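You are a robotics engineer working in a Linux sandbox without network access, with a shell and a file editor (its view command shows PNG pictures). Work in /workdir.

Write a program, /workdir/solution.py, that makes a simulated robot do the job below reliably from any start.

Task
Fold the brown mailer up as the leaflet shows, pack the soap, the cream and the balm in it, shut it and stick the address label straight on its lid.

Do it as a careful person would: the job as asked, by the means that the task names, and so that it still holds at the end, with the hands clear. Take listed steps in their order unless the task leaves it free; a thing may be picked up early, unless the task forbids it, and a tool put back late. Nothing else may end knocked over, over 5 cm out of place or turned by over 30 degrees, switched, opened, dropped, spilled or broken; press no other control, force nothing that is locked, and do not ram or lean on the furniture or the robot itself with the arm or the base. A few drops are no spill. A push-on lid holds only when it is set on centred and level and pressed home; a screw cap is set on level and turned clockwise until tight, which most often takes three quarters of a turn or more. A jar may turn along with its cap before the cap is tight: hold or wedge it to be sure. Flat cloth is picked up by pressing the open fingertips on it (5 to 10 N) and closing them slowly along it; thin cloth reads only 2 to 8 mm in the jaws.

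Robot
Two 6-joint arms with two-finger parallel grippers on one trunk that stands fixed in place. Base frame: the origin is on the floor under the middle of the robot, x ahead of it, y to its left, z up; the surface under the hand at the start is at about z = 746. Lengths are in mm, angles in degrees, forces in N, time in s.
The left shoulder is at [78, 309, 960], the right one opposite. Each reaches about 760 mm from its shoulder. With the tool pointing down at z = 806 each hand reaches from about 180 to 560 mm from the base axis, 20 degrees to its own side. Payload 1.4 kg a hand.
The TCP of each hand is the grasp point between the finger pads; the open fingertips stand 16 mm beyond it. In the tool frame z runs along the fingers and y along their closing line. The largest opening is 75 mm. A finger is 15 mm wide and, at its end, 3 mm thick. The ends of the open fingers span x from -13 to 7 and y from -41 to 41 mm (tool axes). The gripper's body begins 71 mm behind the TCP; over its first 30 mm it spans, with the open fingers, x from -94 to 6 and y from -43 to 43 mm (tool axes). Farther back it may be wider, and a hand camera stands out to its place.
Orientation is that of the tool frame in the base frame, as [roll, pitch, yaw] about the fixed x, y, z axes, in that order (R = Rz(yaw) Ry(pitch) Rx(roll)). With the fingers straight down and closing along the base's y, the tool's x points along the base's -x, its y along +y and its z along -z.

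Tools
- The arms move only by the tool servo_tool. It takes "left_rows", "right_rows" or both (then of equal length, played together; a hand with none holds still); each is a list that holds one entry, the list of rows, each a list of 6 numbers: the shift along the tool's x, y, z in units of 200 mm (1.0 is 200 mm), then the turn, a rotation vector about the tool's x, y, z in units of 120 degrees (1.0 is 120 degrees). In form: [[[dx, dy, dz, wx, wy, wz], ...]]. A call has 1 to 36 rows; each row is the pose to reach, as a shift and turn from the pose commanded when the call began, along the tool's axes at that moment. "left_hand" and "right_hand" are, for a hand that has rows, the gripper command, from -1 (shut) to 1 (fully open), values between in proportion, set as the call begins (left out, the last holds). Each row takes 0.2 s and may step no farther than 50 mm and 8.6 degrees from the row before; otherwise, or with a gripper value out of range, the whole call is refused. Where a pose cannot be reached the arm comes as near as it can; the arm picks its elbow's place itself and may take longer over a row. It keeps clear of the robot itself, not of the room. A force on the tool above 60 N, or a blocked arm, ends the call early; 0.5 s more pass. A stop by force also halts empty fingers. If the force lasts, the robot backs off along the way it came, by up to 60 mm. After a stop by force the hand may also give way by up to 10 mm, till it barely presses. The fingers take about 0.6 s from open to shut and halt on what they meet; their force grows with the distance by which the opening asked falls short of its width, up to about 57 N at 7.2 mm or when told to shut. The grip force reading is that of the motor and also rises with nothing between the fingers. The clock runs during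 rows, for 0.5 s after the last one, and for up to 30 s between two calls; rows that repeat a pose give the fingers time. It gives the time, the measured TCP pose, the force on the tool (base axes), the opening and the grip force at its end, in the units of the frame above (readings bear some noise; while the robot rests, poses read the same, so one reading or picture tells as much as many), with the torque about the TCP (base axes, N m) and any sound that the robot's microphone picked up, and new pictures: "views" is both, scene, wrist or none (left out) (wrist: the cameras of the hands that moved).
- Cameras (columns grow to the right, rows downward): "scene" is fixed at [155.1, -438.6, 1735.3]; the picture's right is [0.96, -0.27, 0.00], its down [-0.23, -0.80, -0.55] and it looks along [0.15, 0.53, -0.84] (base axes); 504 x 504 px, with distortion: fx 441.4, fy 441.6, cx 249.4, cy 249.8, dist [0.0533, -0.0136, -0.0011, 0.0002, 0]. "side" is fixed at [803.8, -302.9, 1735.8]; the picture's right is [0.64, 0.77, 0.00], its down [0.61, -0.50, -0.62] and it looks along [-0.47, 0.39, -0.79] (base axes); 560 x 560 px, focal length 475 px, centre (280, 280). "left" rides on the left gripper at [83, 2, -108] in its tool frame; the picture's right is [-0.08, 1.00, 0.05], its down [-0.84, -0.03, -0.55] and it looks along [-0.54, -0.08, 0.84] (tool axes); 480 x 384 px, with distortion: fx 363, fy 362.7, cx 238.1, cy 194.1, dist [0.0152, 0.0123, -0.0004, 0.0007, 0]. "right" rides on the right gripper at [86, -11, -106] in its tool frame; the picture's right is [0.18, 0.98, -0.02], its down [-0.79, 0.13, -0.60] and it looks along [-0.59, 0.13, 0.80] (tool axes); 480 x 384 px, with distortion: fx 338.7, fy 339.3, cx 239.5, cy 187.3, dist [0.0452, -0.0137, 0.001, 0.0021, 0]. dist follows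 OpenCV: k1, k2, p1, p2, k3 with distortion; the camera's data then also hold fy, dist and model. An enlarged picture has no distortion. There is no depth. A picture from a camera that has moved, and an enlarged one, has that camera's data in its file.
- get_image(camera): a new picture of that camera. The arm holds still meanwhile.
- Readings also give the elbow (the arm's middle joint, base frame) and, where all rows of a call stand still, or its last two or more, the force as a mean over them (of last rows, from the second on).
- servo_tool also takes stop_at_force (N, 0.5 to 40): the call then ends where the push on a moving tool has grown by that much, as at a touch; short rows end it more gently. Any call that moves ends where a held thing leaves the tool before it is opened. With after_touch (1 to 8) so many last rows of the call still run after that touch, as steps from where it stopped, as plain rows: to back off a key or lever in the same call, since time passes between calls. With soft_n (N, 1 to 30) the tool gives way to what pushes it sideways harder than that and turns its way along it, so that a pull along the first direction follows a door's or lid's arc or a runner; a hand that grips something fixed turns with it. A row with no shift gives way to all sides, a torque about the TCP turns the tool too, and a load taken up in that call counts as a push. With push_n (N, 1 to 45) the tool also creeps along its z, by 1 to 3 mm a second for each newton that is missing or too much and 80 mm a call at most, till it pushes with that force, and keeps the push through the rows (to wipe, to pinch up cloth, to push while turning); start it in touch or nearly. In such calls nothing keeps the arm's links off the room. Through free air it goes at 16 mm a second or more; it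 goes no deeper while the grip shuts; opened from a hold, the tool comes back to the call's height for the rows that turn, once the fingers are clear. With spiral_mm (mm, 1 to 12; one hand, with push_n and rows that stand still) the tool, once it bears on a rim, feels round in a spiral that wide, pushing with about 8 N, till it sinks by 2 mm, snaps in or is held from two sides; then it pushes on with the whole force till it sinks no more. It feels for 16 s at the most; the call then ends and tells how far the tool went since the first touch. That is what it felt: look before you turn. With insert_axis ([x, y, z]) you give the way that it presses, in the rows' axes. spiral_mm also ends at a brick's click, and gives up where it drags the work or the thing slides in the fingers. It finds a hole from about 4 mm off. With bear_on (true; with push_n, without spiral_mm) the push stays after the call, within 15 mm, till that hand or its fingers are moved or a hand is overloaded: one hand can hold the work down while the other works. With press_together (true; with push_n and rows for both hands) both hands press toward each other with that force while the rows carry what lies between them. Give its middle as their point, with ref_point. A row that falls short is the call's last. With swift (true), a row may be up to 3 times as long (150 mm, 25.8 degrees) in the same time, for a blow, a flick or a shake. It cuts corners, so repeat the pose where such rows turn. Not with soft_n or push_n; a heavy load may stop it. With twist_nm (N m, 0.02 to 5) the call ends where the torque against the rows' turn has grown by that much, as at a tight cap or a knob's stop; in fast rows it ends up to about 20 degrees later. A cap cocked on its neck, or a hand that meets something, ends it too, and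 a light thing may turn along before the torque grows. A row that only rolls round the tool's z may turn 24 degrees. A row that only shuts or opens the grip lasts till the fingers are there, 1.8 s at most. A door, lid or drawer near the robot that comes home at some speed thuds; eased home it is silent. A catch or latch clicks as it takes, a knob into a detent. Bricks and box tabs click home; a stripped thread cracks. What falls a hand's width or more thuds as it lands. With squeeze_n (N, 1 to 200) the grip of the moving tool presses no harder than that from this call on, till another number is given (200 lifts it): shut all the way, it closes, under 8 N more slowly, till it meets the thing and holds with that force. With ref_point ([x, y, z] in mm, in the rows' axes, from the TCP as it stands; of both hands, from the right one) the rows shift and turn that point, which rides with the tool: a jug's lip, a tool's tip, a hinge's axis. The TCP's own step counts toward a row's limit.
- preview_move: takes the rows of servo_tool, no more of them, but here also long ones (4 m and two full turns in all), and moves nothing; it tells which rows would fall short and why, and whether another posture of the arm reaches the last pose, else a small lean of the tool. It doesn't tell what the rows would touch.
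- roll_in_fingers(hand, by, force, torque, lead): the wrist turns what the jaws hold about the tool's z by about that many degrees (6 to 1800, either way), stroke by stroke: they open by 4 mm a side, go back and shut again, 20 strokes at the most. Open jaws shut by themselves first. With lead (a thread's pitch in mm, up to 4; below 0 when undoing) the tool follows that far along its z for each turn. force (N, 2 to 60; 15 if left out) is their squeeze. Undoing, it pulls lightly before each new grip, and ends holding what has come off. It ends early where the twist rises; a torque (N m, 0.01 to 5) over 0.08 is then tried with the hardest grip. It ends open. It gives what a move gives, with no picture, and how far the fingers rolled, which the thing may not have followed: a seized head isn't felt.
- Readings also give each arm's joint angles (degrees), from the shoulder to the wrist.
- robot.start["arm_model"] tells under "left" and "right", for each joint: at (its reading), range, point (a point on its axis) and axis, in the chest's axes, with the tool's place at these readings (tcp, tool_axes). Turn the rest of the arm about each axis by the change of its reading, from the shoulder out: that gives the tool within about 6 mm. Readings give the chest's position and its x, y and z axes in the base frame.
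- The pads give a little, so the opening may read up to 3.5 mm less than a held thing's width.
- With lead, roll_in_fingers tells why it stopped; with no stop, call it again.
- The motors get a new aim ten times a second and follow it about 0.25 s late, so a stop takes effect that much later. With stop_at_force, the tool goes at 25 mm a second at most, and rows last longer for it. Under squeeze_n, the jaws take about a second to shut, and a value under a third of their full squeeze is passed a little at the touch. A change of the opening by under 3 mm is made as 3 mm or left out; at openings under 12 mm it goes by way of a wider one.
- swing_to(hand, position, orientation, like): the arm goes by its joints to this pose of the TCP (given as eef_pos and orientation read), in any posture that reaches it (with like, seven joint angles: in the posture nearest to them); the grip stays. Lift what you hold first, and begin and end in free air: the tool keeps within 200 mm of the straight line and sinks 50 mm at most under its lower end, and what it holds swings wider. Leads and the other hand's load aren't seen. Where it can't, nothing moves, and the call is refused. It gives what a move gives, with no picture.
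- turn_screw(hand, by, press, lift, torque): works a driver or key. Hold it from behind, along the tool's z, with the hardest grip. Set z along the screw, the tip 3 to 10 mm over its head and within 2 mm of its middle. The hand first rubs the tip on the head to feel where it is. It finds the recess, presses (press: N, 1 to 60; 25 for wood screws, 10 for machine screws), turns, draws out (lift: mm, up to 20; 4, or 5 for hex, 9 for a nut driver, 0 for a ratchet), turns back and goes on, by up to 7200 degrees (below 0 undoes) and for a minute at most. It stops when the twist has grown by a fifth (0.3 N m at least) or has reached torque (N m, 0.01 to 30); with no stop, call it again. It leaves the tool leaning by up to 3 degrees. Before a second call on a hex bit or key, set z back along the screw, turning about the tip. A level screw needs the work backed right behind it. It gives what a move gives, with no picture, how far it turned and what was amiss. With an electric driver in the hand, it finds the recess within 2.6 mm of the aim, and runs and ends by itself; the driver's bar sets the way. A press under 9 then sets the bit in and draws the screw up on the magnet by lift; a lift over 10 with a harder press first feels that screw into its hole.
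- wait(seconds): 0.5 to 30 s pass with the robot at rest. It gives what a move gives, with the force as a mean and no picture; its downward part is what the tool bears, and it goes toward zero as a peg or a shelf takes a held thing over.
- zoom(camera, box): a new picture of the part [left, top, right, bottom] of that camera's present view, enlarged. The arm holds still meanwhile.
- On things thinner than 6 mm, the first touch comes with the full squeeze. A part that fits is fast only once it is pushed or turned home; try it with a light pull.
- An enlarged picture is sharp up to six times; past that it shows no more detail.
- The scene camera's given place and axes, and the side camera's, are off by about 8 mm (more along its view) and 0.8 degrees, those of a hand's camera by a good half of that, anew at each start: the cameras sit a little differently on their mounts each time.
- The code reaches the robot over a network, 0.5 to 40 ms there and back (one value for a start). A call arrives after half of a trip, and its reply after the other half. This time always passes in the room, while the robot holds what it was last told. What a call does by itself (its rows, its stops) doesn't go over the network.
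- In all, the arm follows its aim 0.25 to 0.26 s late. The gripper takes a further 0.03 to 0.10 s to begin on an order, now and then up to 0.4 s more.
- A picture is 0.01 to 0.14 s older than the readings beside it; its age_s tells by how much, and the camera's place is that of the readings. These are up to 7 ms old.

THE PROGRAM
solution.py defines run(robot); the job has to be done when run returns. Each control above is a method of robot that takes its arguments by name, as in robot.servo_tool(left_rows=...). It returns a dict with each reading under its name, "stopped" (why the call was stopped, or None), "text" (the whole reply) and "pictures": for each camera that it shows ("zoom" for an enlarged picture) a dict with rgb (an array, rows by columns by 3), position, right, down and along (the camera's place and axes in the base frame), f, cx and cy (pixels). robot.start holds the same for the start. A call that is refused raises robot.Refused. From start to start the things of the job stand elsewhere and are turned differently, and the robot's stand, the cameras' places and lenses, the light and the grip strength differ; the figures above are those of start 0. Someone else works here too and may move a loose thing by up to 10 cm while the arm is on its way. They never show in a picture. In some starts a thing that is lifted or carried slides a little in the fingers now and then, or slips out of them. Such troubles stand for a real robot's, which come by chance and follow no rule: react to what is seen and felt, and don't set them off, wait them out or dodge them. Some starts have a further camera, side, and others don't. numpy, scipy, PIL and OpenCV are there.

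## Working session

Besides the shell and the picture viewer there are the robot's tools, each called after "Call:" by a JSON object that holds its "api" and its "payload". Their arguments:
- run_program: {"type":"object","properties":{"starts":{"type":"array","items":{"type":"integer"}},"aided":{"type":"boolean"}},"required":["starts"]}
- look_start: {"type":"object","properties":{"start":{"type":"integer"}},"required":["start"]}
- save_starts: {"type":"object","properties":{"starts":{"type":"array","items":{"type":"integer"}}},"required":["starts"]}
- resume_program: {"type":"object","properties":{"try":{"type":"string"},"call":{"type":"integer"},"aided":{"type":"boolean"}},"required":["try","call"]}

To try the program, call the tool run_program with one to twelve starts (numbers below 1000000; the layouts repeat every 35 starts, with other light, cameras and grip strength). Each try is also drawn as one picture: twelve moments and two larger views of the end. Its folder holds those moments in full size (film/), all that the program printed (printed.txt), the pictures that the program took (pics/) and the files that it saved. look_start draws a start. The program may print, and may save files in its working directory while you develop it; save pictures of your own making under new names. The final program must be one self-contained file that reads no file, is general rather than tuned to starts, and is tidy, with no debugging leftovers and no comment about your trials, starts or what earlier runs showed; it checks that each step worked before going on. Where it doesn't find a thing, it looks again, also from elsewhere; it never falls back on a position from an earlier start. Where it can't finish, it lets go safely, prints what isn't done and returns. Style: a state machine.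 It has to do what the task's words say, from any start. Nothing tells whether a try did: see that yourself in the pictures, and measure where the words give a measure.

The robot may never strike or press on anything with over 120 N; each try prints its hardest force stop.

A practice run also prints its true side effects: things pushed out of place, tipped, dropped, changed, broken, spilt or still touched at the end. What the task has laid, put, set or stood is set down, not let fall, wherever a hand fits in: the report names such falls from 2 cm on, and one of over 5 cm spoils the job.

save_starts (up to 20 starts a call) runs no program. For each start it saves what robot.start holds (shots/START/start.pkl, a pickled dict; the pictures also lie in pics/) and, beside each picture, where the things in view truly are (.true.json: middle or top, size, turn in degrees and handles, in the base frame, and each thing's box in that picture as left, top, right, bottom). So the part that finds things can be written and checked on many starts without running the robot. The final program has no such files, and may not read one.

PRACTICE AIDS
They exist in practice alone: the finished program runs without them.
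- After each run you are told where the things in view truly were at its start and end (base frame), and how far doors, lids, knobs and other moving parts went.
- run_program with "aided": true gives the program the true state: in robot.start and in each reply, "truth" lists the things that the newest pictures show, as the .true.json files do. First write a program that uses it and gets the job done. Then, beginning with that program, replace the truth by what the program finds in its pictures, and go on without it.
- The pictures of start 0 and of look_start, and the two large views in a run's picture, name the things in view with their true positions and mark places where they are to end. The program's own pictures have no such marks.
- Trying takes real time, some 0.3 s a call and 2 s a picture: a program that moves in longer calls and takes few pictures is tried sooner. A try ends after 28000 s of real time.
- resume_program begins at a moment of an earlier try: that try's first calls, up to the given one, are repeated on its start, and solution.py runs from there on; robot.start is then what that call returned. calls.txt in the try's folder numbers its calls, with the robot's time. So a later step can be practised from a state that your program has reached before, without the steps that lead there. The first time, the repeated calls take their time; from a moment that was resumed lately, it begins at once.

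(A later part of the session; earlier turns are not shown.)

Call:
{"api": "resume_program", "payload": {"try": "052_start31", "call": 257, "aided": true}}

```text
start 31: the program ran to its end; ended at 636 s after 33 calls; force stops 0; side effects: none; picture: runs/059_start31/film.png
truly, at the start (base frame, mm): brown mailer middle [376.0, -38.0, 746.0], turned -91.0 degrees; soap middle [579.0, 367.0, 759.0], turned -118.0 degrees; brown mailer inside top [380.0, -38.0, 747.0], turned -91.0 degrees; cream middle [484.0, 358.0, 760.0], turned 49.0 degrees; balm middle [420.0, 368.0, 759.0], turned -140.0 degrees; address label middle [374.0, -398.0, 819.0], turned -81.0 degrees; label feeder middle [399.0, -394.0, 782.0], turned -81.0 degrees; teal t-shirt middle [297.0, -599.0, 781.0], its own corners (two of the hem, then the upper outer ends) [[291.0, -678.0, 746.0], [285.0, -605.0, 746.0], [393.0, -556.0, 745.0], [210.0, -647.0, 745.0]], the middle of its top edge [315.0, -516.0, 749.0], 19% lying open; brown mailer right inner wall middle [374.0, -237.0, 746.0], turned to 0.0 degrees (shut 90.0, open 0.0); brown mailer right wall top middle [374.0, -203.0, 746.0], turned to 0.0 degrees (shut 90.0, open 0.0); washcloth middle [508.0, -575.0, 766.0], its own corners [[493.0, -622.0, 747.0], [571.0, -539.0, 747.0], [474.0, -552.0, 784.0], [410.0, -638.0, 747.0]], 28% lying open; brown mailer right front ear middle [288.0, -157.0, 746.0], turned to -0.0 degrees (shut 90.0, open 0.0); brown mailer right outer wall middle [375.0, -168.0, 746.0], turned to -0.0 degrees (shut 90.0, open 0.0); order board middle [484.0, 379.0, 747.0], turned -88.0 degrees; brown mailer right back ear middle [462.0, -159.0, 746.0], turned to 0.0 degrees (shut 90.0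, open 0.0); left drawer of the table middle [431.0, 290.0, 649.0], slid to 0.0 (shut 0.0, open 310.0)
truly, at the end (base frame, mm): brown mailer middle [384.0, -26.0, 746.0], turned -92.0 degrees; soap middle [579.0, 367.0, 759.0], turned -118.0 degrees; cream middle [484.0, 358.0, 760.0], turned 49.0 degrees; balm middle [420.0, 368.0, 759.0], turned -140.0 degrees; address label middle [374.0, -398.0, 819.0], turned -81.0 degrees; label feeder middle [399.0, -394.0, 782.0], turned -81.0 degrees; teal t-shirt middle [297.0, -599.0, 781.0], its own corners (two of the hem, then the upper outer ends) [[291.0, -678.0, 746.0], [285.0, -605.0, 746.0], [393.0, -556.0, 745.0], [210.0, -647.0, 745.0]], the middle of its top edge [315.0, -516.0, 749.0], 19% lying open; order board middle [484.0, 379.0, 747.0], turned -88.0 degrees; washcloth middle [508.0, -575.0, 766.0], its own corners [[493.0, -622.0, 747.0], [571.0, -539.0, 747.0], [474.0, -552.0, 784.0], [410.0, -638.0, 747.0]], 28% lying open; brown mailer right wall top middle [380.0, -121.0, 809.0], turned to 86.1 degrees (shut 90.0, open 0.0); right drawer of the table middle [392.0, -309.0, 649.0], slid to 0.0 (shut 0.0, open 310.0); brown mailer right front ear middle [349.0, -120.0, 776.0], turned to 89.6 degrees (shut 90.0, open 0.0); brown mailer right outer wall middle [380.0, -125.0, 778.0], turned to 89.6 degrees (shut 90.0, open 0.0); brown mailer right inner wall middle [381.0, -118.0, 778.0], turned to 93.3 degrees (shut 90.0, open 0.0); brown mailer right lid wing middle [382.0, -113.0, 783.0], turned to 90.5 degrees (shut 90.0, open 0.0); brown mailer left wall top middle [387.0, 69.0, 809.0], turned to 81.0 degrees (shut 90.0, open 0.0)
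truly, parts that move: brown mailer right inner wall turns from 90 (shut) to 0 (open) degrees: 0 at the start, 0 to 93.3 on the way, 93.3 at the end; brown mailer right wall top turns from 90 (shut) to 0 (open) degrees: 0 at the start, 0 to 86.1 on the way, 86.1 at the end; brown mailer right front ear turns from 90 (shut) to 0 (open) degrees: -0 at the start, -0 to 89.6 on the way, 89.6 at the end; brown mailer right outer wall turns from 90 (shut) to 0 (open) degrees: -0 at the start, -0 to 89.6 on the way, 89.6 at the end; brown mailer right back ear turns from 90 (shut) to 0 (open) degrees: 0 at the start, 0 to 0 on the way, 0 at the end; left drawer of the table slides from 0 (shut) to 310 (open) mm: 0 at the start, 0 to 0 on the way, 0 at the end; brown mailer left front ear turns from 90 (shut) to 0 (open) degrees: 89.5 at the start, 89.5 to 89.5 on the way, 89.5 at the end; brown mailer left wall top turns from 90 (shut) to 0 (open) degrees: 80.9 at the start, 80.9 to 81 on the way, 81 at the end
```

```bash
cd /workdir && tools/n | cut -c1-260 | tail -24
```

```text
[266 574s] swing 88 7 [ 0.4 0. -0. ] 0.1 r at [ 18.9 -1.4 171.2] err [-3.8 -1.4 -0.7] F [1.5 1.2 4.1] w 47.20 Rinner=93 Rtop=86 box[390, -23, 746] yaw-2 tilt0 lid=10 tuck flap=82
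[267 574s] swing 97 10 [ 0.7 -0.1 0.3] -0.0 r at [ 14.5 -0.8 159.3] err [-4.4 -0.8 -2.6] F [4. 1.7 4.7] w 47.20 lid=14 tuck flap=95
[268 575s] swing 100 16 [0.6 0.1 0.2] -0.7 r at [ 12.5 -0.5 154.5] err [ 0.9 -0.5 1.2] F [1.8 0.5 4.2] w 47.20 lid=16 tuck flap=100
[269 576s] swing 100 24 [ 0. -0.2 1.2] -1.1 r at [ 2. -0.2 145.1] err [ 1.4 -0.2 0.1] F [1.9 1.9 3.8] w 47.20 box[389, -23, 746] yaw-2 tilt0 lid=23 tuck flap=102
[270 577s] swing 101 32 [0.1 0.4 0.1] -1.2 r at [ -6.8 -0.1 139.6] err [ 3.2 -0.1 3.8] F [1.5 1.8 3.6] w 47.20 lid=28
[271 578s] swing 104 40 [ 0.7 1.3 -1.3] -1.1 r at [-15.9 -0.8 124.6] err [ 2.1 -0.8 0.6] F [0.3 1.3 5.1] w 47.20 lid=38 tuck flap=104
[272 579s] swing 107 47 [ 0.5 1.3 -1.3] -1.5 r at [-21.8 0.6 112.5] err [ 0.9 0.6 -0.3] F [0.5 0.8 2.2] w 47.20 lid=46 tuck flap=108
[273 580s] swing 110 53 [-0.3 0.5 -0.1] -1.5 r at [-25.9 1. 102. ] err [-0.2 1. -0.7] F [-0.6 -0.4 4.4] w 47.60 box[389, -22, 746] yaw-2 tilt0 lid=52
[274 581s] swing 110 59 [-0.4 0.6 -0.3] -1.1 r at [-28.5 0.1 92.9] err [ 1.1 0.1 -0.9] F [1.2 1.4 1.3] w 47.60 box[390, -22, 746] yaw-2 tilt0 lid=58 tuck flap=110
[275 582s] swing 110 66 [-0.8 0.3 -0.2] -0.7 r at [-31.6 0.6 82.4] err [ 1. 0.6 -0.8] F [-1.1 0.5 2.8] w 47.20 lid=65
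[276 583s] opened r at [-41.5 2.6 84.1] err [6.5 2.6 7.6] F [0.7 1.4 1.6] w 72.50 lid=61 tuck flap=105
[277 584s] pressed r at [-51.7 -0.5 72.8] err [ 2.4 -0.5 -2.5] F [-0.7 -0.4 1.8] w 72.20 box[386, -24, 746] yaw-2 tilt0 lid=80 tuck flap=98
[277 584s] lid=80 tuck flap=98
[278 586s] pressed r at [-55.6 -3.6 62.1] err [ 0.2 -3.6 -3.7] F [-1.9 -0.7 4.3] w 72.20 box[383, -27, 746] yaw-2 tilt0 lid=91 tuck flap=88
[278 586s] lid=91 tuck flap=88
[279 586s] pressed r at [-55.9 -4.4 60.7] err [-0. -4.4 -2.5] F [-1. 0.3 13.1] w 72.20 
[279 586s] lid=91 tuck flap=88
[283 606s] off r at [-54.4 -0.1 133.9] err [ 1.5 -0.1 0.7] F [-1.6 -1.1 -0.3] w 72.20 box[384, -26, 746] yaw-2 tilt0
[283 606s] lid=92 tuck flap=88
[284 616s] lid=92 tuck flap=88
[285 627s] lid=92 tuck flap=88
[286 628s] look [-4.3 -1.1 -1. ] 
[290 636s] == CHECKPOINT shut Rfront ear=90 Router=90
[290 636s] wall 96 cpu 2
```

```bash
cd /workdir
python3 - <<'E'
import json,glob
for n in (31,0,5):
    for f in sorted(glob.glob(f'/workdir/shots/{n}/**/*scene*.true.json',recursive=True)):
        d=json.load(open(f))
        for t in (d if isinstance(d,list) else d.get('things',d)):
            if any(w in t['name'] for w in ('label','soap','cream','balm','board','leaf','inside')): print(n,t)
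E
ls runs/003_start0/pics; cat tools/layouts.py | head -50; cat tools/show.py
```

```text
31 {'name': 'soap', 'centre': [579.0, 367.0, 759.0], 'size': [78.0, 45.0, 18.0], 'yaw': -118.0, 'tilt': 0, 'foot_top_z': [750.0, 768.0], 'box': [109, 395, 165, 452]}
31 {'name': 'brown mailer inside', 'top': [380.0, -38.0, 747.0], 'size': [152.0, 86.0], 'yaw': -91.0}
31 {'name': 'cream', 'centre': [484.0, 358.0, 760.0], 'size': [104.0, 32.0, 19.0], 'yaw': 49.0, 'tilt': 0, 'foot_top_z': [750.0, 769.0], 'box': [165, 396, 230, 454]}
31 {'name': 'balm', 'centre': [420.0, 368.0, 759.0], 'size': [75.0, 23.0, 19.0], 'yaw': -140.0, 'tilt': 0, 'foot_top_z': [750.0, 769.0], 'box': [213, 414, 262, 455]}
31 {'name': 'address label', 'centre': [374.0, -398.0, 819.0], 'size': [76.0, 114.0, 0.0], 'yaw': -81.0, 'tilt': 0, 'foot_top_z': [819.0, 820.0], 'box': [268, 151, 315, 167]}
31 {'name': 'label feeder', 'centre': [399.0, -394.0, 782.0], 'size': [120.0, 118.0, 75.0], 'yaw': -81.0, 'tilt': 0, 'foot_top_z': [744.0, 819.0], 'box': [256, 149, 306, 196]}
31 {'name': 'order board', 'centre': [484.0, 379.0, 747.0], 'size': [156.0, 286.0, 6.0], 'yaw': -88.0, 'tilt': 0, 'foot_top_z': [744.0, 750.0], 'box': [91, 391, 288, 499]}
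0 {'name': 'soap', 'centre': [457.0, 540.0, 761.0], 'size': [77.0, 45.0, 19.0], 'yaw': -94.0, 'tilt': 0, 'foot_top_z': [752.0, 770.0], 'box': [250, 133, 269, 156]}
0 {'name': 'brown mailer inside', 'top': [391.0, 98.0, 748.0], 'size': [152.0, 86.0], 'yaw': -80.0}
0 {'name': 'cream', 'centre': [343.0, 519.0, 761.0], 'size': [94.0, 29.0, 18.0], 'yaw': -121.0, 'tilt': 0, 'foot_top_z': [752.0, 770.0], 'box': [217, 142, 234, 170]}
0 {'name': 'balm', 'centre': [268.0, 531.0, 761.0], 'size': [71.0, 22.0, 19.0], 'yaw': -90.0, 'tilt': 0, 'foot_top_z': [752.0, 771.0], 'box': [195, 146, 207, 169]}
0 {'name': 'address label', 'centre': [344.0, -276.0, 821.0], 'size': [76.0, 114.0, 0.0], 'yaw': -88.0, 'tilt': 0, 'foot_top_z': [820.0, 821.0], 'box': [293, 418, 330, 438]}
0 {'name': 'label feeder', 'centre': [370.0, -275.0, 783.0], 'size': [120.0, 118.0, 75.0], 'yaw': -88.0, 'tilt': 0, 'foot_top_z': [745.0, 820.0], 'box': [311, 433, 336, 452]}
0 {'name': 'order board', 'centre': [351.0, 542.0, 749.0], 'size': [157.0, 281.0, 6.0], 'yaw': -92.0, 'tilt': 0, 'foot_top_z': [745.0, 752.0], 'box': [178, 128, 277, 180]}
5 {'name': 'soap', 'centre': [484.0, 465.0, 762.0], 'size': [80.0, 47.0, 19.0], 'yaw': -137.0, 'tilt': 0, 'foot_top_z': [753.0, 772.0], 'box': [272, 421, 320, 482]}
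5 {'name': 'brown mailer inside', 'top': [457.0, -30.0, 749.0], 'size': [152.0, 86.0], 'yaw': -118.0}
5 {'name': 'cream', 'centre': [535.0, 386.0, 762.0], 'size': [100.0, 31.0, 18.0], 'yaw': 77.0, 'tilt': 0, 'foot_top_z': [753.0, 771.0], 'box': [234, 390, 262, 453]}
5 {'name': 'balm', 'centre': [593.0, 345.0, 762.0], 'size': [76.0, 24.0, 19.0], 'yaw': -102.0, 'tilt': 0, 'foot_top_z': [753.0, 772.0], 'box': [195, 389, 215, 436]}
5 {'name': 'address label', 'centre': [472.0, -374.0, 822.0], 'size': [76.0, 114.0, 0.0], 'yaw': -99.0, 'tilt': 0, 'foot_top_z': [821.0, 822.0], 'box': [139, 150, 185, 170]}
5 {'name': 'label feeder', 'centre': [497.0, -378.0, 784.0], 'size': [120.0, 118.0, 75.0], 'yaw': -99.0, 'tilt': 0, 'foot_top_z': [746.0, 821.0], 'box': [128, 148, 176, 200]}
5 {'name': 'order board', 'centre': [548.0, 399.0, 750.0], 'size': [154.0, 253.0, 6.0], 'yaw': 30.0, 'tilt': 0, 'foot_top_z': [746.0, 753.0], 'box': [153, 364, 335, 522]}
000_left.json
000_left.png
000_right.json
000_right.png
000_scene.json
000_scene.png
000_side.json
000_side.png
001_zoom.json
001_zoom.png
002_zoom.json
002_zoom.png
003_zoom.json
003_zoom.png
004_zoom.json
004_zoom.png
005_zoom.json
005_zoom.png
006_zoom.json
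006_zoom.png
007_zoom.json
007_zoom.png
008_zoom.json
008_zoom.png
009_zoom.json
009_zoom.png
010_zoom.json
010_zoom.png
011_zoom.json
011_zoom.png
012_zoom.json
012_zoom.png
from dev import *
def things(n):
    T={}
    for f in glob.glob(f'/workdir/shots/{n}/pics/*.true.json'):
        for t in json.load(open(f))['things']: T[t['name']]=t
    return T
if __name__=='__main__':
  ims=[]
  for n in range(35):
    T=things(n); k=.2
    im=np.full((int(720*k),int(1400*k),3),255,np.uint8)
    def px(p): p=np.array(p); return np.round(np.c_[(700-p[:,1])*k,(820-p[:,0])*k]*16).astype(np.int32)
    m=T['brown mailer']; M=placed(*m['centre'][:2],m['yaw']+90)
    for nme,p in PANELS.items(): cv2.fillPoly(im,[px(apply(M,np.c_[p.outline,0*p.outline[:,0]]))],(200,150,90) if nme!='bottom' else (150,100,50),cv2.LINE_AA,4)
    for nme,c in (('order board',(180,180,120)),('soap',(0,160,0)),('cream',(0,0,255)),('balm',(255,120,0)),('label feeder',(60,60,60)),('address label',(200,200,255))):
        if nme in T:
            t=T[nme]; P=placed(*t['centre'][:2],t['yaw']); a,b=np.array(t['size'][:2])/2
            cv2.fillPoly(im,[px(apply(P,[(a,b,0),(-a,b,0),(-a,-b,0),(a,-b,0)]))],c,cv2.LINE_AA,4)
    for nme,t in T.items():
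        if 'drawer' in nme:
            h=np.array(t['handles'][0])-np.array(t['axis'])*t['now']; d=np.cross(t['axis'],EZ)
            cv2.polylines(im,[px([h-900*d,h+900*d])],False,(255,0,0),1,cv2.LINE_AA,4)
        if 'corners' in t: cv2.polylines(im,[px(t['corners'])],True,(200,0,200),1,cv2.LINE_AA,4)
    cv2.polylines(im,[px([(172,422),(172,-422)])],False,(0,0,0),1,cv2.LINE_AA,4)
    cv2.drawMarker(im,tuple(int(v) for v in px([(350,0)])[0]//16),(0,0,0),cv2.MARKER_CROSS,6)
    cv2.putText(im,'%d: %d %d %d'%(n,*m['centre'][:2],m['yaw']+90),(3,12),0,.4,(0,0,0),1); im[-1]=0; im[:,-1]=0
    ims.append(im)
  sheet(ims,5,'/workdir/view/a.png')
"""show.py [run] [-c cols] [-s scale] [-n from to] [-k cams]: contact sheet of a run's pictures"""
import sys,glob,pickle,cv2,numpy as np,argparse
sys.path.insert(0,'/workdir/tools')
from sheet import sheet
p=argparse.ArgumentParser(); p.add_argument('run',nargs='?'); p.add_argument('-c',type=int,default=3); p.add_argument('-s',type=int,default=420); p.add_argument('-n',type=int,nargs=2,default=(0,99999)); p.add_argument('-i',type=int,nargs='*'); p.add_argument('-k',default='')
a=p.parse_args()
run=sorted(glob.glob('/workdir/runs/'+(a.run or '')+'*'))[-1]
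ims=[]
for e in pickle.load(open(run+'/log.pkl','rb')):
    for c,pic in e['reply'].get('pictures',{}).items():
        if a.n[0]<=e['n']<=a.n[1] and (not a.k or c in a.k) and (not a.i or e['n'] in a.i):
            im=pic['rgb']; k=a.s/im.shape[1]; im=cv2.resize((255*np.clip(im/np.percentile(im,99.5),0,1)**.75).astype(np.uint8),None,fx=k,fy=k,interpolation=cv2.INTER_AREA if k<1 else cv2.INTER_CUBIC)
            cv2.putText(im,'%d %s'%(e['n'],c),(4,16),0,.5,(0,255,255),1); ims.append(im)
print(run,len(ims)); ims=ims or [__import__('numpy').zeros((20,20,3),'uint8')]; sheet(ims,min(a.c,len(ims)),'/workdir/view/a.png')
```

Call:
{"api": "save_starts", "payload": {"starts": [66,101,136,35,70,40,75]}}

```text
shots/66: start.pkl, pics/000_scene.true.json, pics/000_right.true.json, pics/000_left.true.json, pics/000_side.true.json
shots/101: start.pkl, pics/000_scene.true.json, pics/000_right.true.json, pics/000_left.true.json, pics/000_side.true.json
shots/136: start.pkl, pics/000_scene.true.json, pics/000_right.true.json, pics/000_left.true.json, pics/000_side.true.json
shots/35: start.pkl, pics/000_scene.true.json, pics/000_right.true.json, pics/000_left.true.json, pics/000_side.true.json
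shots/70: start.pkl, pics/000_scene.true.json, pics/000_right.true.json, pics/000_left.true.json, pics/000_side.true.json
shots/40: start.pkl, pics/000_scene.true.json, pics/000_right.true.json, pics/000_left.true.json, pics/000_side.true.json
shots/75: start.pkl, pics/000_scene.true.json, pics/000_right.true.json, pics/000_left.true.json, pics/000_side.true.json
```

```bash
cd /workdir/tools && python3 - <<'E'
from layouts import *
for n in (31,66,101,136,0,35,70,5,40,75):
    T=things(n); s=pickle.load(open(f'/workdir/shots/{n}/start.pkl','rb'))
    print(n, 'side' in s['pictures'], np.round(s['pictures']['scene']['position']), *[f"{k[-5:]}{[int(v) for v in T[k]['centre']]}{int(T[k]['yaw'])} {'x'.join(str(int(v)) for v in T[k]['size']) if k!='brown mailer' else ''}" for k in ('brown mailer','soap','cream','balm','order board','address label') if k in T])
E
python3 layouts.py
```

```text
31 True [ 373.  810. 1480.] ailer[376, -38, 746]-91  soap[579, 367, 759]-118 78x45x18 cream[484, 358, 760]49 104x32x19 balm[420, 368, 759]-140 75x23x19 board[484, 379, 747]-88 156x286x6 label[374, -398, 819]-81 76x114x0
66 True [ 525.  806. 1563.] ailer[376, -38, 746]-91  soap[579, 367, 759]-118 78x45x18 cream[484, 358, 760]49 104x32x19 balm[420, 368, 759]-140 75x23x19 label[374, -398, 819]-81 76x114x0
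101 True [ 642.  799. 1463.] ailer[376, -38, 746]-91  soap[579, 367, 759]-118 78x45x18 cream[484, 358, 760]49 104x32x19 balm[420, 368, 759]-140 75x23x19 label[374, -398, 819]-81 76x114x0
136 True [ 208.  661. 1618.] ailer[376, -38, 746]-91  soap[579, 367, 759]-118 78x45x18 cream[484, 358, 760]49 104x32x19 balm[420, 368, 759]-140 75x23x19 label[374, -398, 819]-81 76x114x0
0 True [ 155. -439. 1735.] ailer[387, 97, 747]-80  soap[457, 540, 761]-94 77x45x19 cream[343, 519, 761]-121 94x29x18 balm[268, 531, 761]-90 71x22x19 board[351, 542, 749]-92 157x281x6 label[344, -276, 821]-88 76x114x0
35 True [-625. 1723. 2149.] ailer[387, 97, 747]-80  soap[457, 540, 761]-94 77x45x19 cream[343, 519, 761]-121 94x29x18 balm[268, 531, 761]-90 71x22x19 board[351, 542, 749]-92 157x281x6 label[344, -276, 821]-88 76x114x0
70 True [-626. 1663. 2223.] ailer[387, 97, 747]-80  soap[457, 540, 761]-94 77x45x19 cream[343, 519, 761]-121 94x29x18 balm[268, 531, 761]-90 71x22x19 board[351, 542, 749]-92 157x281x6 label[344, -276, 821]-88 76x114x0
5 True [ 692.  830. 1521.] ailer[454, -28, 748]-118  soap[484, 465, 762]-137 80x47x19 cream[535, 386, 762]77 100x31x18 balm[593, 345, 762]-102 76x24x19 board[548, 399, 750]30 154x253x6 label[472, -374, 822]-99 76x114x0
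40 True [ 157.  607. 1702.] ailer[454, -28, 748]-118  soap[484, 465, 762]-137 80x47x19 cream[535, 386, 762]77 100x31x18 balm[593, 345, 762]-102 76x24x19 board[548, 399, 750]30 154x253x6 label[472, -374, 822]-99 76x114x0
75 True [ 229.  584. 1685.] ailer[454, -28, 748]-118  soap[484, 465, 762]-137 80x47x19 cream[535, 386, 762]77 100x31x18 balm[593, 345, 762]-103 76x24x19 board[548, 399, 750]30 154x253x6 label[472, -374, 822]-99 76x114x0
```

View /workdir/view/a.png

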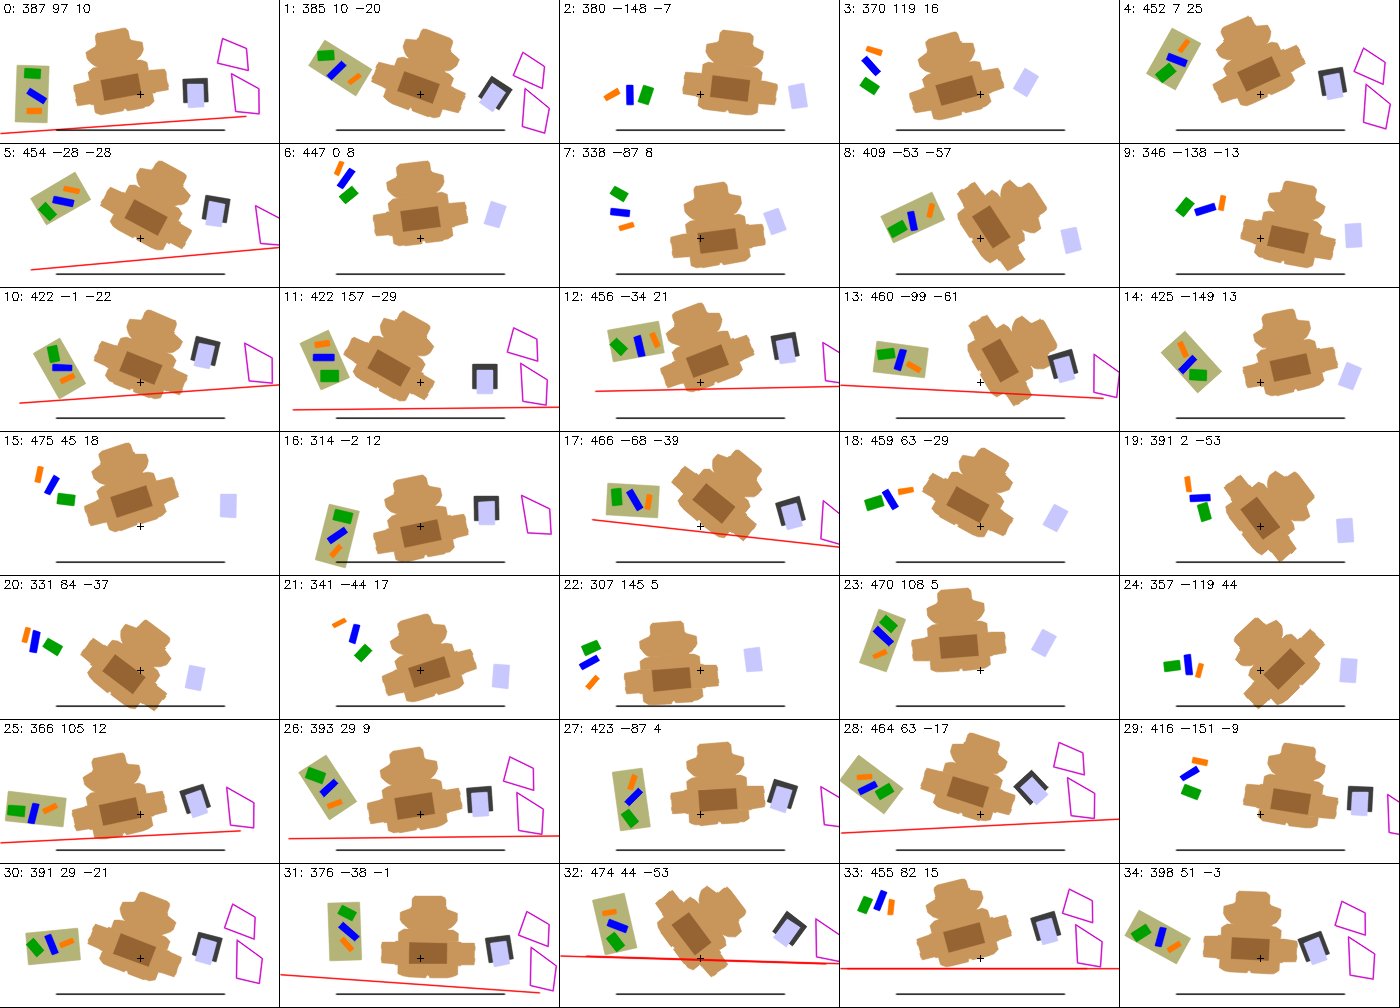

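```bash
cd /workdir
cd tools; cat ctx.py; cat > t11.py <<'E'
from ctx import *
from layouts import things
job,G=ctx('059_start31/ck_290.pkl','Closer') if False else (None,None)
E
python3 - <<'E'
import cv2,numpy as np
ims=[cv2.resize(cv2.imread(f'/workdir/runs/003_start0/pics/{n:03d}_zoom.png'),(300,300)) for n in range(1,13)]
cv2.imwrite('/workdir/view/a.png',np.vstack([np.hstack(ims[i:i+4]) for i in (0,4,8)]))
E
```

```text
"""ctx(ck) -> namespace of the dev build and a revived job (no robot)"""
import sys,glob,pickle,zlib,base64
def ctx(ck,cls='Mover',extra=''):
    s='\n'.join(l for f in sorted(glob.glob('/workdir/src/[a-z]_*.py')) for l in open(f).read().split('\n') if not l.endswith('# DEV'))
    g={'__name__':'sol'}; exec(compile(s+'\n'+extra,'all.py','exec'),g); open('/tmp/all.py','w').write(s)
    g['CHECKPOINT']=base64.b64encode(zlib.compress(open('/workdir/runs/'+ck,'rb').read()))
    return g,g['revive'](g[cls],None)
```

View /workdir/view/a.png

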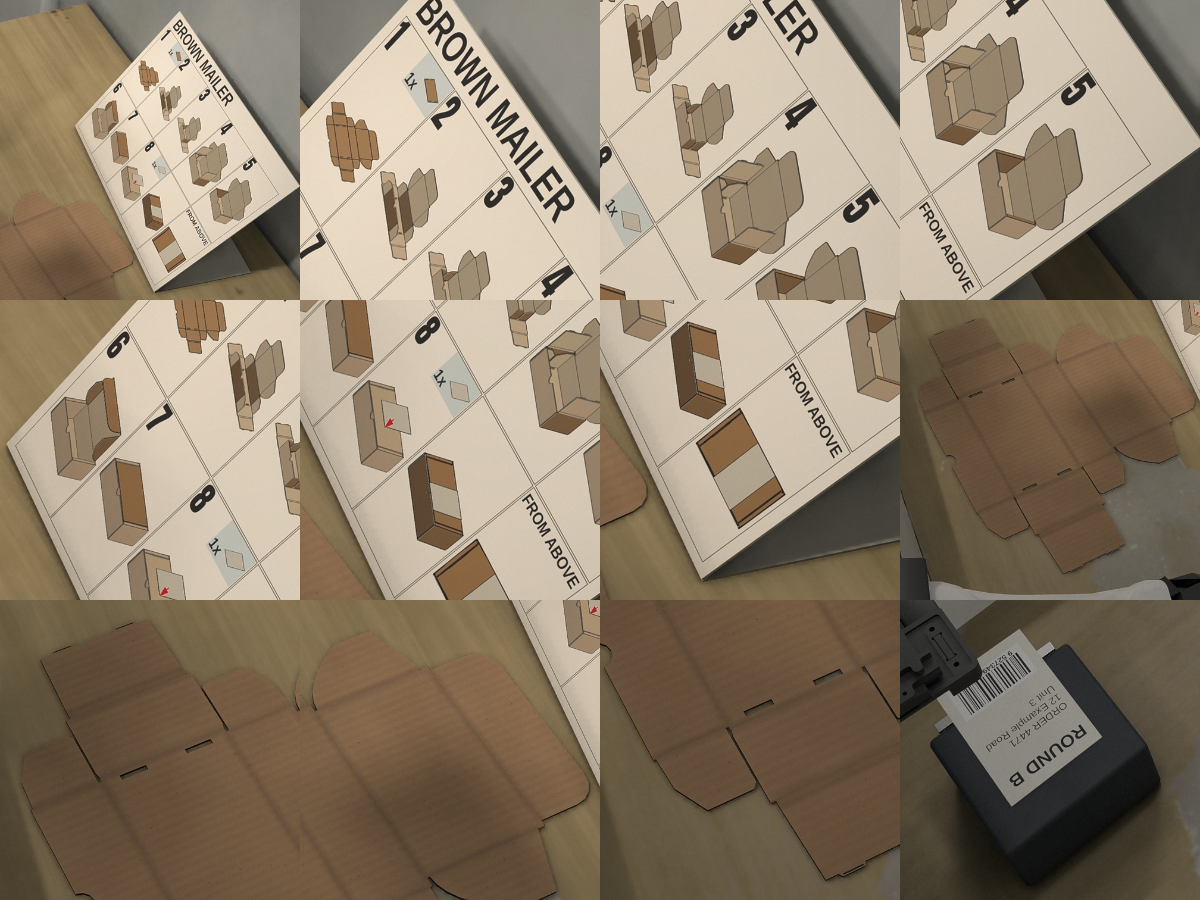

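```bash
cd /workdir/tools && cat > t11.py <<'E'
from ctx import ctx
from layouts import things
g,job=ctx('059_start31/ck_290.pkl','Closer'); globals().update({k:v for k,v in g.items() if k!='__name__'})
job.place=placed(400,100,0)
def best(rim,depth=13):
    out=[]
    for way in (1,-1):
        opts=[(t,b) for t in range(90,39,-5) for b in sorted(range(-80,81,10),key=abs)]
        s=job.strain('right',[fork(rim,way,24,t,b,0,-12) for t,b in opts],job.angles,24,(),False)
        ok=np.flatnonzero(s<0.75)
        t=opts[ok[0]][0] if len(ok) else None
        out.append((way,t,[opts[i][1] for i in ok if opts[i][0]==t], 'straight', max([opts[i][0] for i in ok if abs(opts[i][1])<=20],default=None)))
    return out
for n in range(35):
    T=things(n); l=T['address label']; P=placed(*l['centre'][:2],l['yaw']+90,75)
    job.obstacles={'f':(P@frame(p=(30,0,-40)),vec(55,60,36))}
    print(n,[int(v) for v in l['centre'][:2]],l['yaw']+90,best(P@placed(-43,0,90)))
job.obstacles={}
for x,y,a in ((390,-30,0),(430,-30,0),(430,40,0),(470,0,0),(430,-80,0)):
    job.place=placed(x,y,a); print(x,y,best(job.place@placed(-43,0,90,85)))
E
python3 t11.py
```

```text
0 [344, -276] 2.0 [(1, 50, [50], 'straight', 45), (-1, 55, [-50], 'straight', 40)]
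1 [335, -360] -33.0 [(1, 60, [50], 'straight', 50), (-1, None, [], 'straight', None)]
2 [342, -487] 9.0 [(1, None, [], 'straight', None), (-1, 80, [-20], 'straight', 80)]
3 [410, -227] -30.0 [(1, 80, [10], 'straight', 80), (-1, None, [], 'straight', None)]
4 [390, -364] 10.0 [(1, 55, [50], 'straight', 40), (-1, 70, [-50], 'straight', 60)]
5 [472, -374] -9.0 [(1, 80, [50], 'straight', 65), (-1, 80, [-40], 'straight', 65)]
6 [470, -373] -18.0 [(1, 80, [40], 'straight', 70), (-1, 75, [-50], 'straight', 65)]
7 [435, -372] 20.0 [(1, 50, [40, 50], 'straight', 45), (-1, 85, [-10], 'straight', 85)]
8 [341, -453] 13.0 [(1, None, [], 'straight', None), (-1, 80, [-20], 'straight', 80)]
9 [366, -465] 3.0 [(1, 45, [50], 'straight', None), (-1, 80, [-30], 'straight', 60)]
10 [482, -319] -13.0 [(1, 85, [40], 'straight', 75), (-1, 75, [-50], 'straight', 65)]
11 [353, -322] 0.0 [(1, 50, [40, 50], 'straight', 40), (-1, 55, [-40, -50], 'straight', 45)]
12 [506, -427] 10.0 [(1, 75, [-10], 'straight', 75), (-1, 85, [-20], 'straight', 85)]
13 [416, -419] 15.0 [(1, 45, [40, 50], 'straight', None), (-1, 80, [0, -30], 'straight', 80)]
14 [381, -447] -22.0 [(1, 80, [50], 'straight', 55), (-1, 65, [-20], 'straight', 65)]
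15 [454, -439] -1.0 [(1, 65, [-10, 50], 'straight', 65), (-1, 80, [-20, -30], 'straight', 80)]
16 [416, -331] 1.0 [(1, 80, [50], 'straight', 55), (-1, 75, [-40], 'straight', 65)]
17 [401, -457] 15.0 [(1, None, [], 'straight', None), (-1, 80, [-20], 'straight', 80)]
18 [392, -375] -29.0 [(1, 80, [30, 40], 'straight', 65), (-1, 55, [-50], 'straight', 40)]
19 [329, -423] 4.0 [(1, None, [], 'straight', None), (-1, 70, [-40], 'straight', 55)]
20 [313, -273] -11.0 [(1, 50, [50], 'straight', 40), (-1, None, [], 'straight', None)]
21 [322, -402] -4.0 [(1, 45, [50], 'straight', None), (-1, 55, [-30, -40, -50], 'straight', 40)]
22 [404, -263] 7.0 [(1, 70, [40, 50], 'straight', 55), (-1, 70, [-40, -50], 'straight', 60)]
23 [487, -317] -29.0 [(1, 85, [20], 'straight', 85), (-1, 65, [0], 'straight', 65)]
24 [350, -440] -4.0 [(1, 50, [50], 'straight', None), (-1, 75, [-40], 'straight', 55)]
25 [403, -281] 18.0 [(1, 60, [50], 'straight', 45), (-1, 75, [-40], 'straight', 65)]
26 [399, -298] 4.0 [(1, 65, [40, 50], 'straight', 50), (-1, 70, [-50], 'straight', 60)]
27 [427, -403] -17.0 [(1, 80, [50], 'straight', 65), (-1, 75, [-40, -50], 'straight', 60)]
28 [467, -269] 43.0 [(1, 55, [30], 'straight', None), (-1, 80, [0, -10], 'straight', 80)]
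29 [403, -496] -3.0 [(1, 55, [10, 20, 30, 40, 50], 'straight', 55), (-1, 80, [-20], 'straight', 80)]
30 [385, -327] -15.0 [(1, 70, [50], 'straight', 55), (-1, 60, [-50], 'straight', 40)]
31 [374, -398] 9.0 [(1, 50, [50], 'straight', None), (-1, 75, [-40], 'straight', 55)]
32 [479, -431] -36.0 [(1, 85, [30], 'straight', 80), (-1, 70, [-50], 'straight', 65)]
33 [486, -333] 16.0 [(1, 70, [-10], 'straight', 70), (-1, 80, [-20, -30], 'straight', 80)]
34 [387, -275] 21.0 [(1, 45, [50], 'straight', None), (-1, 70, [-40, -50], 'straight', 60)]
390 -30 [(1, 60, [0, -10, 10, -20, 20, -30, -40], 'straight', 60), (-1, None, [], 'straight', None)]
430 -30 [(1, 75, [20], 'straight', 75), (-1, 65, [-20], 'straight', 65)]
430 40 [(1, 80, [20], 'straight', 80), (-1, None, [], 'straight', None)]
470 0 [(1, 85, [10, 20], 'straight', 85), (-1, 70, [-10, -20], 'straight', 70)]
430 -80 [(1, 75, [20], 'straight', 75), (-1, 65, [-10], 'straight', 65)]
```

```bash
cd /workdir && cat > exp/e19.py <<'E'
W=lambda: placed(371, -33, 0) @ inv(placed(376, -38, -1))
def thing(name):
    for t in DEV['truth'] or []:
        if t['name']==name: return t
def lab(): return {k:v for k,v in (thing('address label') or {}).items() if k not in ('name','box')}, (thing('label feeder') or {}).get('centre')
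def shots(job,p,size=90):
    for c in job.rig.fixed: job.rig.close_up(c, p+size*np.r_[np.eye(3),-np.eye(3)])
    job.rig.picture('right')
def main(robot):
    job=revive(Closer,robot); rig=job.rig; true_obstacles(job); rig.heard=''; true_look(job)
    P=W()@placed(374,-398,9,75); arm=job.arms['right']
    job.obstacles['feeder']=(P@frame(p=(25,0,-38)),vec(59,60,38))
    job.go('right',tip_pose(apply(P,(-20,0,70)),leaning(180,15,-60))); rig.picture('right')
    bend=P@placed(-37,0,90)
    def at(w,out=0,up=0,t=55): return fork(bend,-1,0,t,-40,*(polar(6,90-t)+(out,up)))
    job.go('right',at(44,22,0),44); rig.picture('right')
    rig.line('right',[at(44)],40); st(job,'astride','right'); note(lab())
    rig.grip('right',0,5); st(job,'gripped','right'); note(lab()); shots(job,P[:3,3])
    for s in (15,40,70,100):
        rig.line('right',[at(0,-.29*s,.71*s)],40); st(job,'peel','right'); note(lab(),rig.heard)
        if s==40: shots(job,P[:3,3])
    rig.line('right',[at(0,-40,125)],40); rig.call('wait',seconds=1); st(job,'up','right'); note(lab()); shots(job,P[:3,3]+80*EZ)
    checkpoint(job,'label held')
E
tools/bm e19 059_start31/ck_290.pkl 31 30
```

```text
[291 0s]  (most recent call last): | main(robot) | job.go('right',tip_pose(apply(P,(-20,0,70)),leaning(180,15,-60))); rig.picture('right') | self.rig.play({hand: path}, None if grip is None else {hand: grip}) | args = {h + "_rows": [self.arms[h].rows(p[part], pushes[h][part])] for h, p in paths.items()} | raise Failure(f"the {self.hand} hand cannot reach its next pose") | sol.Failure: the right hand cannot reach its next pose
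[291 0s] wall 0 cpu 1
```

```bash
cd /workdir && python3 - <<'E'
s=open('src/f_moves.py').read()
s=s.replace('''    def panel(self, name, angles=None):''','''    def lookout(self, hand, point, way, distance):
        """A pose from which the hand's camera sees the point above the fingers, from about this way and distance."""
        arm = self.arms[hand]
        eye = arm.eye()
        sight = eye[:3, :3] @ unit(vec(0, -0.2, 1))
        off = np.degrees(np.arccos(np.clip(-(LEANINGS @ sight) @ unit(way), -1, 1)))
        turns, off = LEANINGS[off < 50], off[off < 50]
        scales = (1, 0.8, 1.3)
        poses = np.vstack([poses_at(point, turns, eye[:3, 3] + k * distance * sight) for k in scales])
        q = arm.posture(poses)[0]
        cost = np.concatenate([(off / 20) ** 2 + 3 * abs(k - 1) for k in scales])
        cost += np.linalg.norm((q - arm.q) * LEVER, axis=1) / 500 + 1e3 * ((arm.chain.margin(q) < 6) | (q[:, 2] < 20))
        for part in np.array_split(np.argsort(cost)[:600], 10):
            good = part[(self.room(hand, poses[part], arm.opening).min(-1) > 25) & (cost[part] < 1e3)]
            if len(good):
                return poses[good[0]]
        raise Failure(f"the {hand} hand has no room to look")

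    def panel(self, name, angles=None):''')
open('src/f_moves.py','w').write(s)
s=open('exp/e19.py').read()
s=s.replace("tip_pose(apply(P,(-20,0,70)),leaning(180,15,-60))","job.lookout('right',P[:3,3],EZ,230)")
open('exp/e19.py','w').write(s)
E
tools/bm e19 059_start31/ck_290.pkl 31 30
```

```text
[296 11s] ({}, None)
[297 12s] ({}, None)
[301 13s] ({}, None) 
[302 14s] ({}, None) 
[306 16s] ({}, None) 
[307 17s] ({}, None) 
[309 19s] ({}, None)
[312 19s] == CHECKPOINT label held TRUE 
[312 19s] wall 0 cpu 1
```

Call:
{"api": "resume_program", "payload": {"try": "059_start31", "call": 290, "aided": true}}

```text
start 31: the program ran to its end; ended at 656 s after 22 calls; force stops 0; side effects: order label is still touched; picture: runs/061_start31/film.png
truly, at the start (base frame, mm): brown mailer middle [376.0, -38.0, 746.0], turned -91.0 degrees; soap middle [579.0, 367.0, 759.0], turned -118.0 degrees; brown mailer inside top [380.0, -38.0, 747.0], turned -91.0 degrees; cream middle [484.0, 358.0, 760.0], turned 49.0 degrees; balm middle [420.0, 368.0, 759.0], turned -140.0 degrees; address label middle [374.0, -398.0, 819.0], turned -81.0 degrees; label feeder middle [399.0, -394.0, 782.0], turned -81.0 degrees; teal t-shirt middle [297.0, -599.0, 781.0], its own corners (two of the hem, then the upper outer ends) [[291.0, -678.0, 746.0], [285.0, -605.0, 746.0], [393.0, -556.0, 745.0], [210.0, -647.0, 745.0]], the middle of its top edge [315.0, -516.0, 749.0], 19% lying open; brown mailer right inner wall middle [374.0, -237.0, 746.0], turned to 0.0 degrees (shut 90.0, open 0.0); brown mailer right wall top middle [374.0, -203.0, 746.0], turned to 0.0 degrees (shut 90.0, open 0.0); washcloth middle [508.0, -575.0, 766.0], its own corners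 [[493.0, -622.0, 747.0], [571.0, -539.0, 747.0], [474.0, -552.0, 784.0], [410.0, -638.0, 747.0]], 28% lying open; brown mailer right front ear middle [288.0, -157.0, 746.0], turned to -0.0 degrees (shut 90.0, open 0.0); brown mailer right outer wall middle [375.0, -168.0, 746.0], turned to -0.0 degrees (shut 90.0, open 0.0); order board middle [484.0, 379.0, 747.0], turned -88.0 degrees; brown mailer right back ear middle [462.0, -159.0, 746.0], turned to 0.0 degrees (shut 90.0, open 0.0); left drawer of the table middle [431.0, 290.0, 649.0], slid to 0.0 (shut 0.0, open 310.0)
truly, at the end (base frame, mm): brown mailer middle [384.0, -26.0, 746.0], turned -92.0 degrees; soap middle [579.0, 367.0, 759.0], turned -118.0 degrees; cream middle [484.0, 358.0, 760.0], turned 49.0 degrees; balm middle [420.0, 368.0, 759.0], turned -140.0 degrees; address label middle [402.0, -393.0, 917.0], turned -81.0 degrees; label feeder middle [399.0, -394.0, 782.0], turned -81.0 degrees; teal t-shirt middle [296.0, -599.0, 779.0], its own corners (two of the hem, then the upper outer ends) [[290.0, -679.0, 746.0], [285.0, -604.0, 746.0], [393.0, -557.0, 745.0], [210.0, -647.0, 745.0]], the middle of its top edge [315.0, -516.0, 749.0], 19% lying open; washcloth middle [508.0, -575.0, 766.0], its own corners [[493.0, -622.0, 747.0], [571.0, -539.0, 747.0], [474.0, -552.0, 784.0], [410.0, -638.0, 747.0]], 28% lying open; right drawer of the table middle [392.0, -309.0, 649.0], slid to 0.0 (shut 0.0, open 310.0); brown mailer right wall top middle [380.0, -121.0, 809.0], turned to 86.1 degrees (shut 90.0, open 0.0); order board middle [484.0, 379.0, 747.0], turned -88.0 degrees; brown mailer right inner wall middle [381.0, -118.0, 778.0], turned to 93.3 degrees (shut 90.0, open 0.0);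 brown mailer right lid wing middle [382.0, -113.0, 783.0], turned to 90.5 degrees (shut 90.0, open 0.0); brown mailer lid middle [384.0, -26.0, 806.0], turned to 91.5 degrees (shut 90.0, open 0.0); brown mailer left wall top middle [387.0, 69.0, 809.0], turned to 81.0 degrees (shut 90.0, open 0.0); brown mailer left front ear middle [355.0, 70.0, 776.0], turned to 89.5 degrees (shut 90.0, open 0.0)
truly, parts that move: brown mailer right inner wall turns from 90 (shut) to 0 (open) degrees: 0 at the start, 0 to 93.3 on the way, 93.3 at the end; brown mailer right wall top turns from 90 (shut) to 0 (open) degrees: 0 at the start, 0 to 86.1 on the way, 86.1 at the end; brown mailer right front ear turns from 90 (shut) to 0 (open) degrees: -0 at the start, -0 to 89.6 on the way, 89.6 at the end; brown mailer right outer wall turns from 90 (shut) to 0 (open) degrees: -0 at the start, -0 to 89.6 on the way, 89.6 at the end; brown mailer right back ear turns from 90 (shut) to 0 (open) degrees: 0 at the start, 0 to 0 on the way, 0 at the end; left drawer of the table slides from 0 (shut) to 310 (open) mm: 0 at the start, 0 to 0 on the way, 0 at the end; brown mailer left front ear turns from 90 (shut) to 0 (open) degrees: 89.5 at the start, 89.5 to 89.5 on the way, 89.5 at the end; brown mailer left wall top turns from 90 (shut) to 0 (open) degrees: 80.9 at the start, 80.9 to 81 on the way, 81 at the end
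```

```bash
cd /workdir && tools/n | cut -c1-260 | tail -24; python3 tools/show.py -c 4 -s 380
```

```text
[291 637s] look [0. 0. 0.] Rfront ear=90 Rinner=93 Rlid wing=90 Router=90 Rtop=86 box[384, -26, 746] yaw-2 tilt0
[296 646s] astride r at [ -39.8 -379.5 78.1] err [-1.6 0.6 -0.4] F [-1.4 0. -0.2] w 44.50 
[296 646s] ({'centre': [374.0, -398.0, 819.0], 'size': [76.0, 114.0, 0.0], 'yaw': -81.0, 'tilt': 0, 'foot_top_z': [819.0, 820.0]}, [399.0, -394.0, 782.0])
[297 648s] gripped r at [ -36.1 -378.5 87.4] err [2. 1.6 9. ] F [-0.9 1.1 2.4] w 0.40 
[297 648s] ({'centre': [378.0, -397.0, 830.0], 'size': [76.0, 114.0, 0.0], 'yaw': -82.0, 'tilt': 1, 'foot_top_z': [819.0, 841.0]}, [399.0, -394.0, 782.0])
[301 649s] peel r at [ -33.3 -377.3 92.5] err [0.5 2. 3.4] F [-0.3 1.1 -1.2] w 0.40 front=89 lid=92
[301 649s] ({'centre': [381.0, -397.0, 833.0], 'size': [76.0, 114.0, 0.0], 'yaw': -82.0, 'tilt': 7, 'foot_top_z': [819.0, 846.0]}, [399.0, -394.0, 782.0]) 
[302 650s] peel r at [ -26.4 -377.1 109.4] err [0.3 0.8 2.6] F [-0.3 -0.4 -0.9] w 0.40 
[302 650s] ({'centre': [386.0, -397.0, 841.0], 'size': [76.0, 114.0, 0.0], 'yaw': -81.0, 'tilt': 22, 'foot_top_z': [819.0, 863.0]}, [399.0, -394.0, 782.0]) 
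[306 651s] peel r at [ -17.2 -376. 129. ] err [1. 0.2 0.9] F [ 0.4 -3.2 -1.4] w 0.40 
[306 651s] ({'centre': [391.0, -397.0, 851.0], 'size': [76.0, 114.0, 0.0], 'yaw': -81.0, 'tilt': 35, 'foot_top_z': [819.0, 883.0]}, [399.0, -394.0, 782.0]) 
[307 652s] peel r at [ -8.7 -372.9 150.5] err [0.9 1.7 1. ] F [-1.8 3. 0.3] w 0.40 tuck flap=88
[307 652s] ({'centre': [393.0, -394.0, 865.0], 'size': [76.0, 114.0, 0.0], 'yaw': -81.0, 'tilt': 46, 'foot_top_z': [826.0, 904.0]}, [399.0, -394.0, 782.0]) 
[309 656s] up r at [ 0.5 -371.3 203.3] err [-0.6 1.1 -0.1] F [-0.3 0. -0.8] w 0.40 Ltop=81
[309 656s] ({'centre': [402.0, -393.0, 917.0], 'size': [76.0, 114.0, 0.0], 'yaw': -81.0, 'tilt': 47, 'foot_top_z': [877.0, 957.0]}, [399.0, -394.0, 782.0])
[312 656s] == CHECKPOINT label held 
[312 656s] wall 95 cpu 1
/workdir/runs/061_start31 11
```

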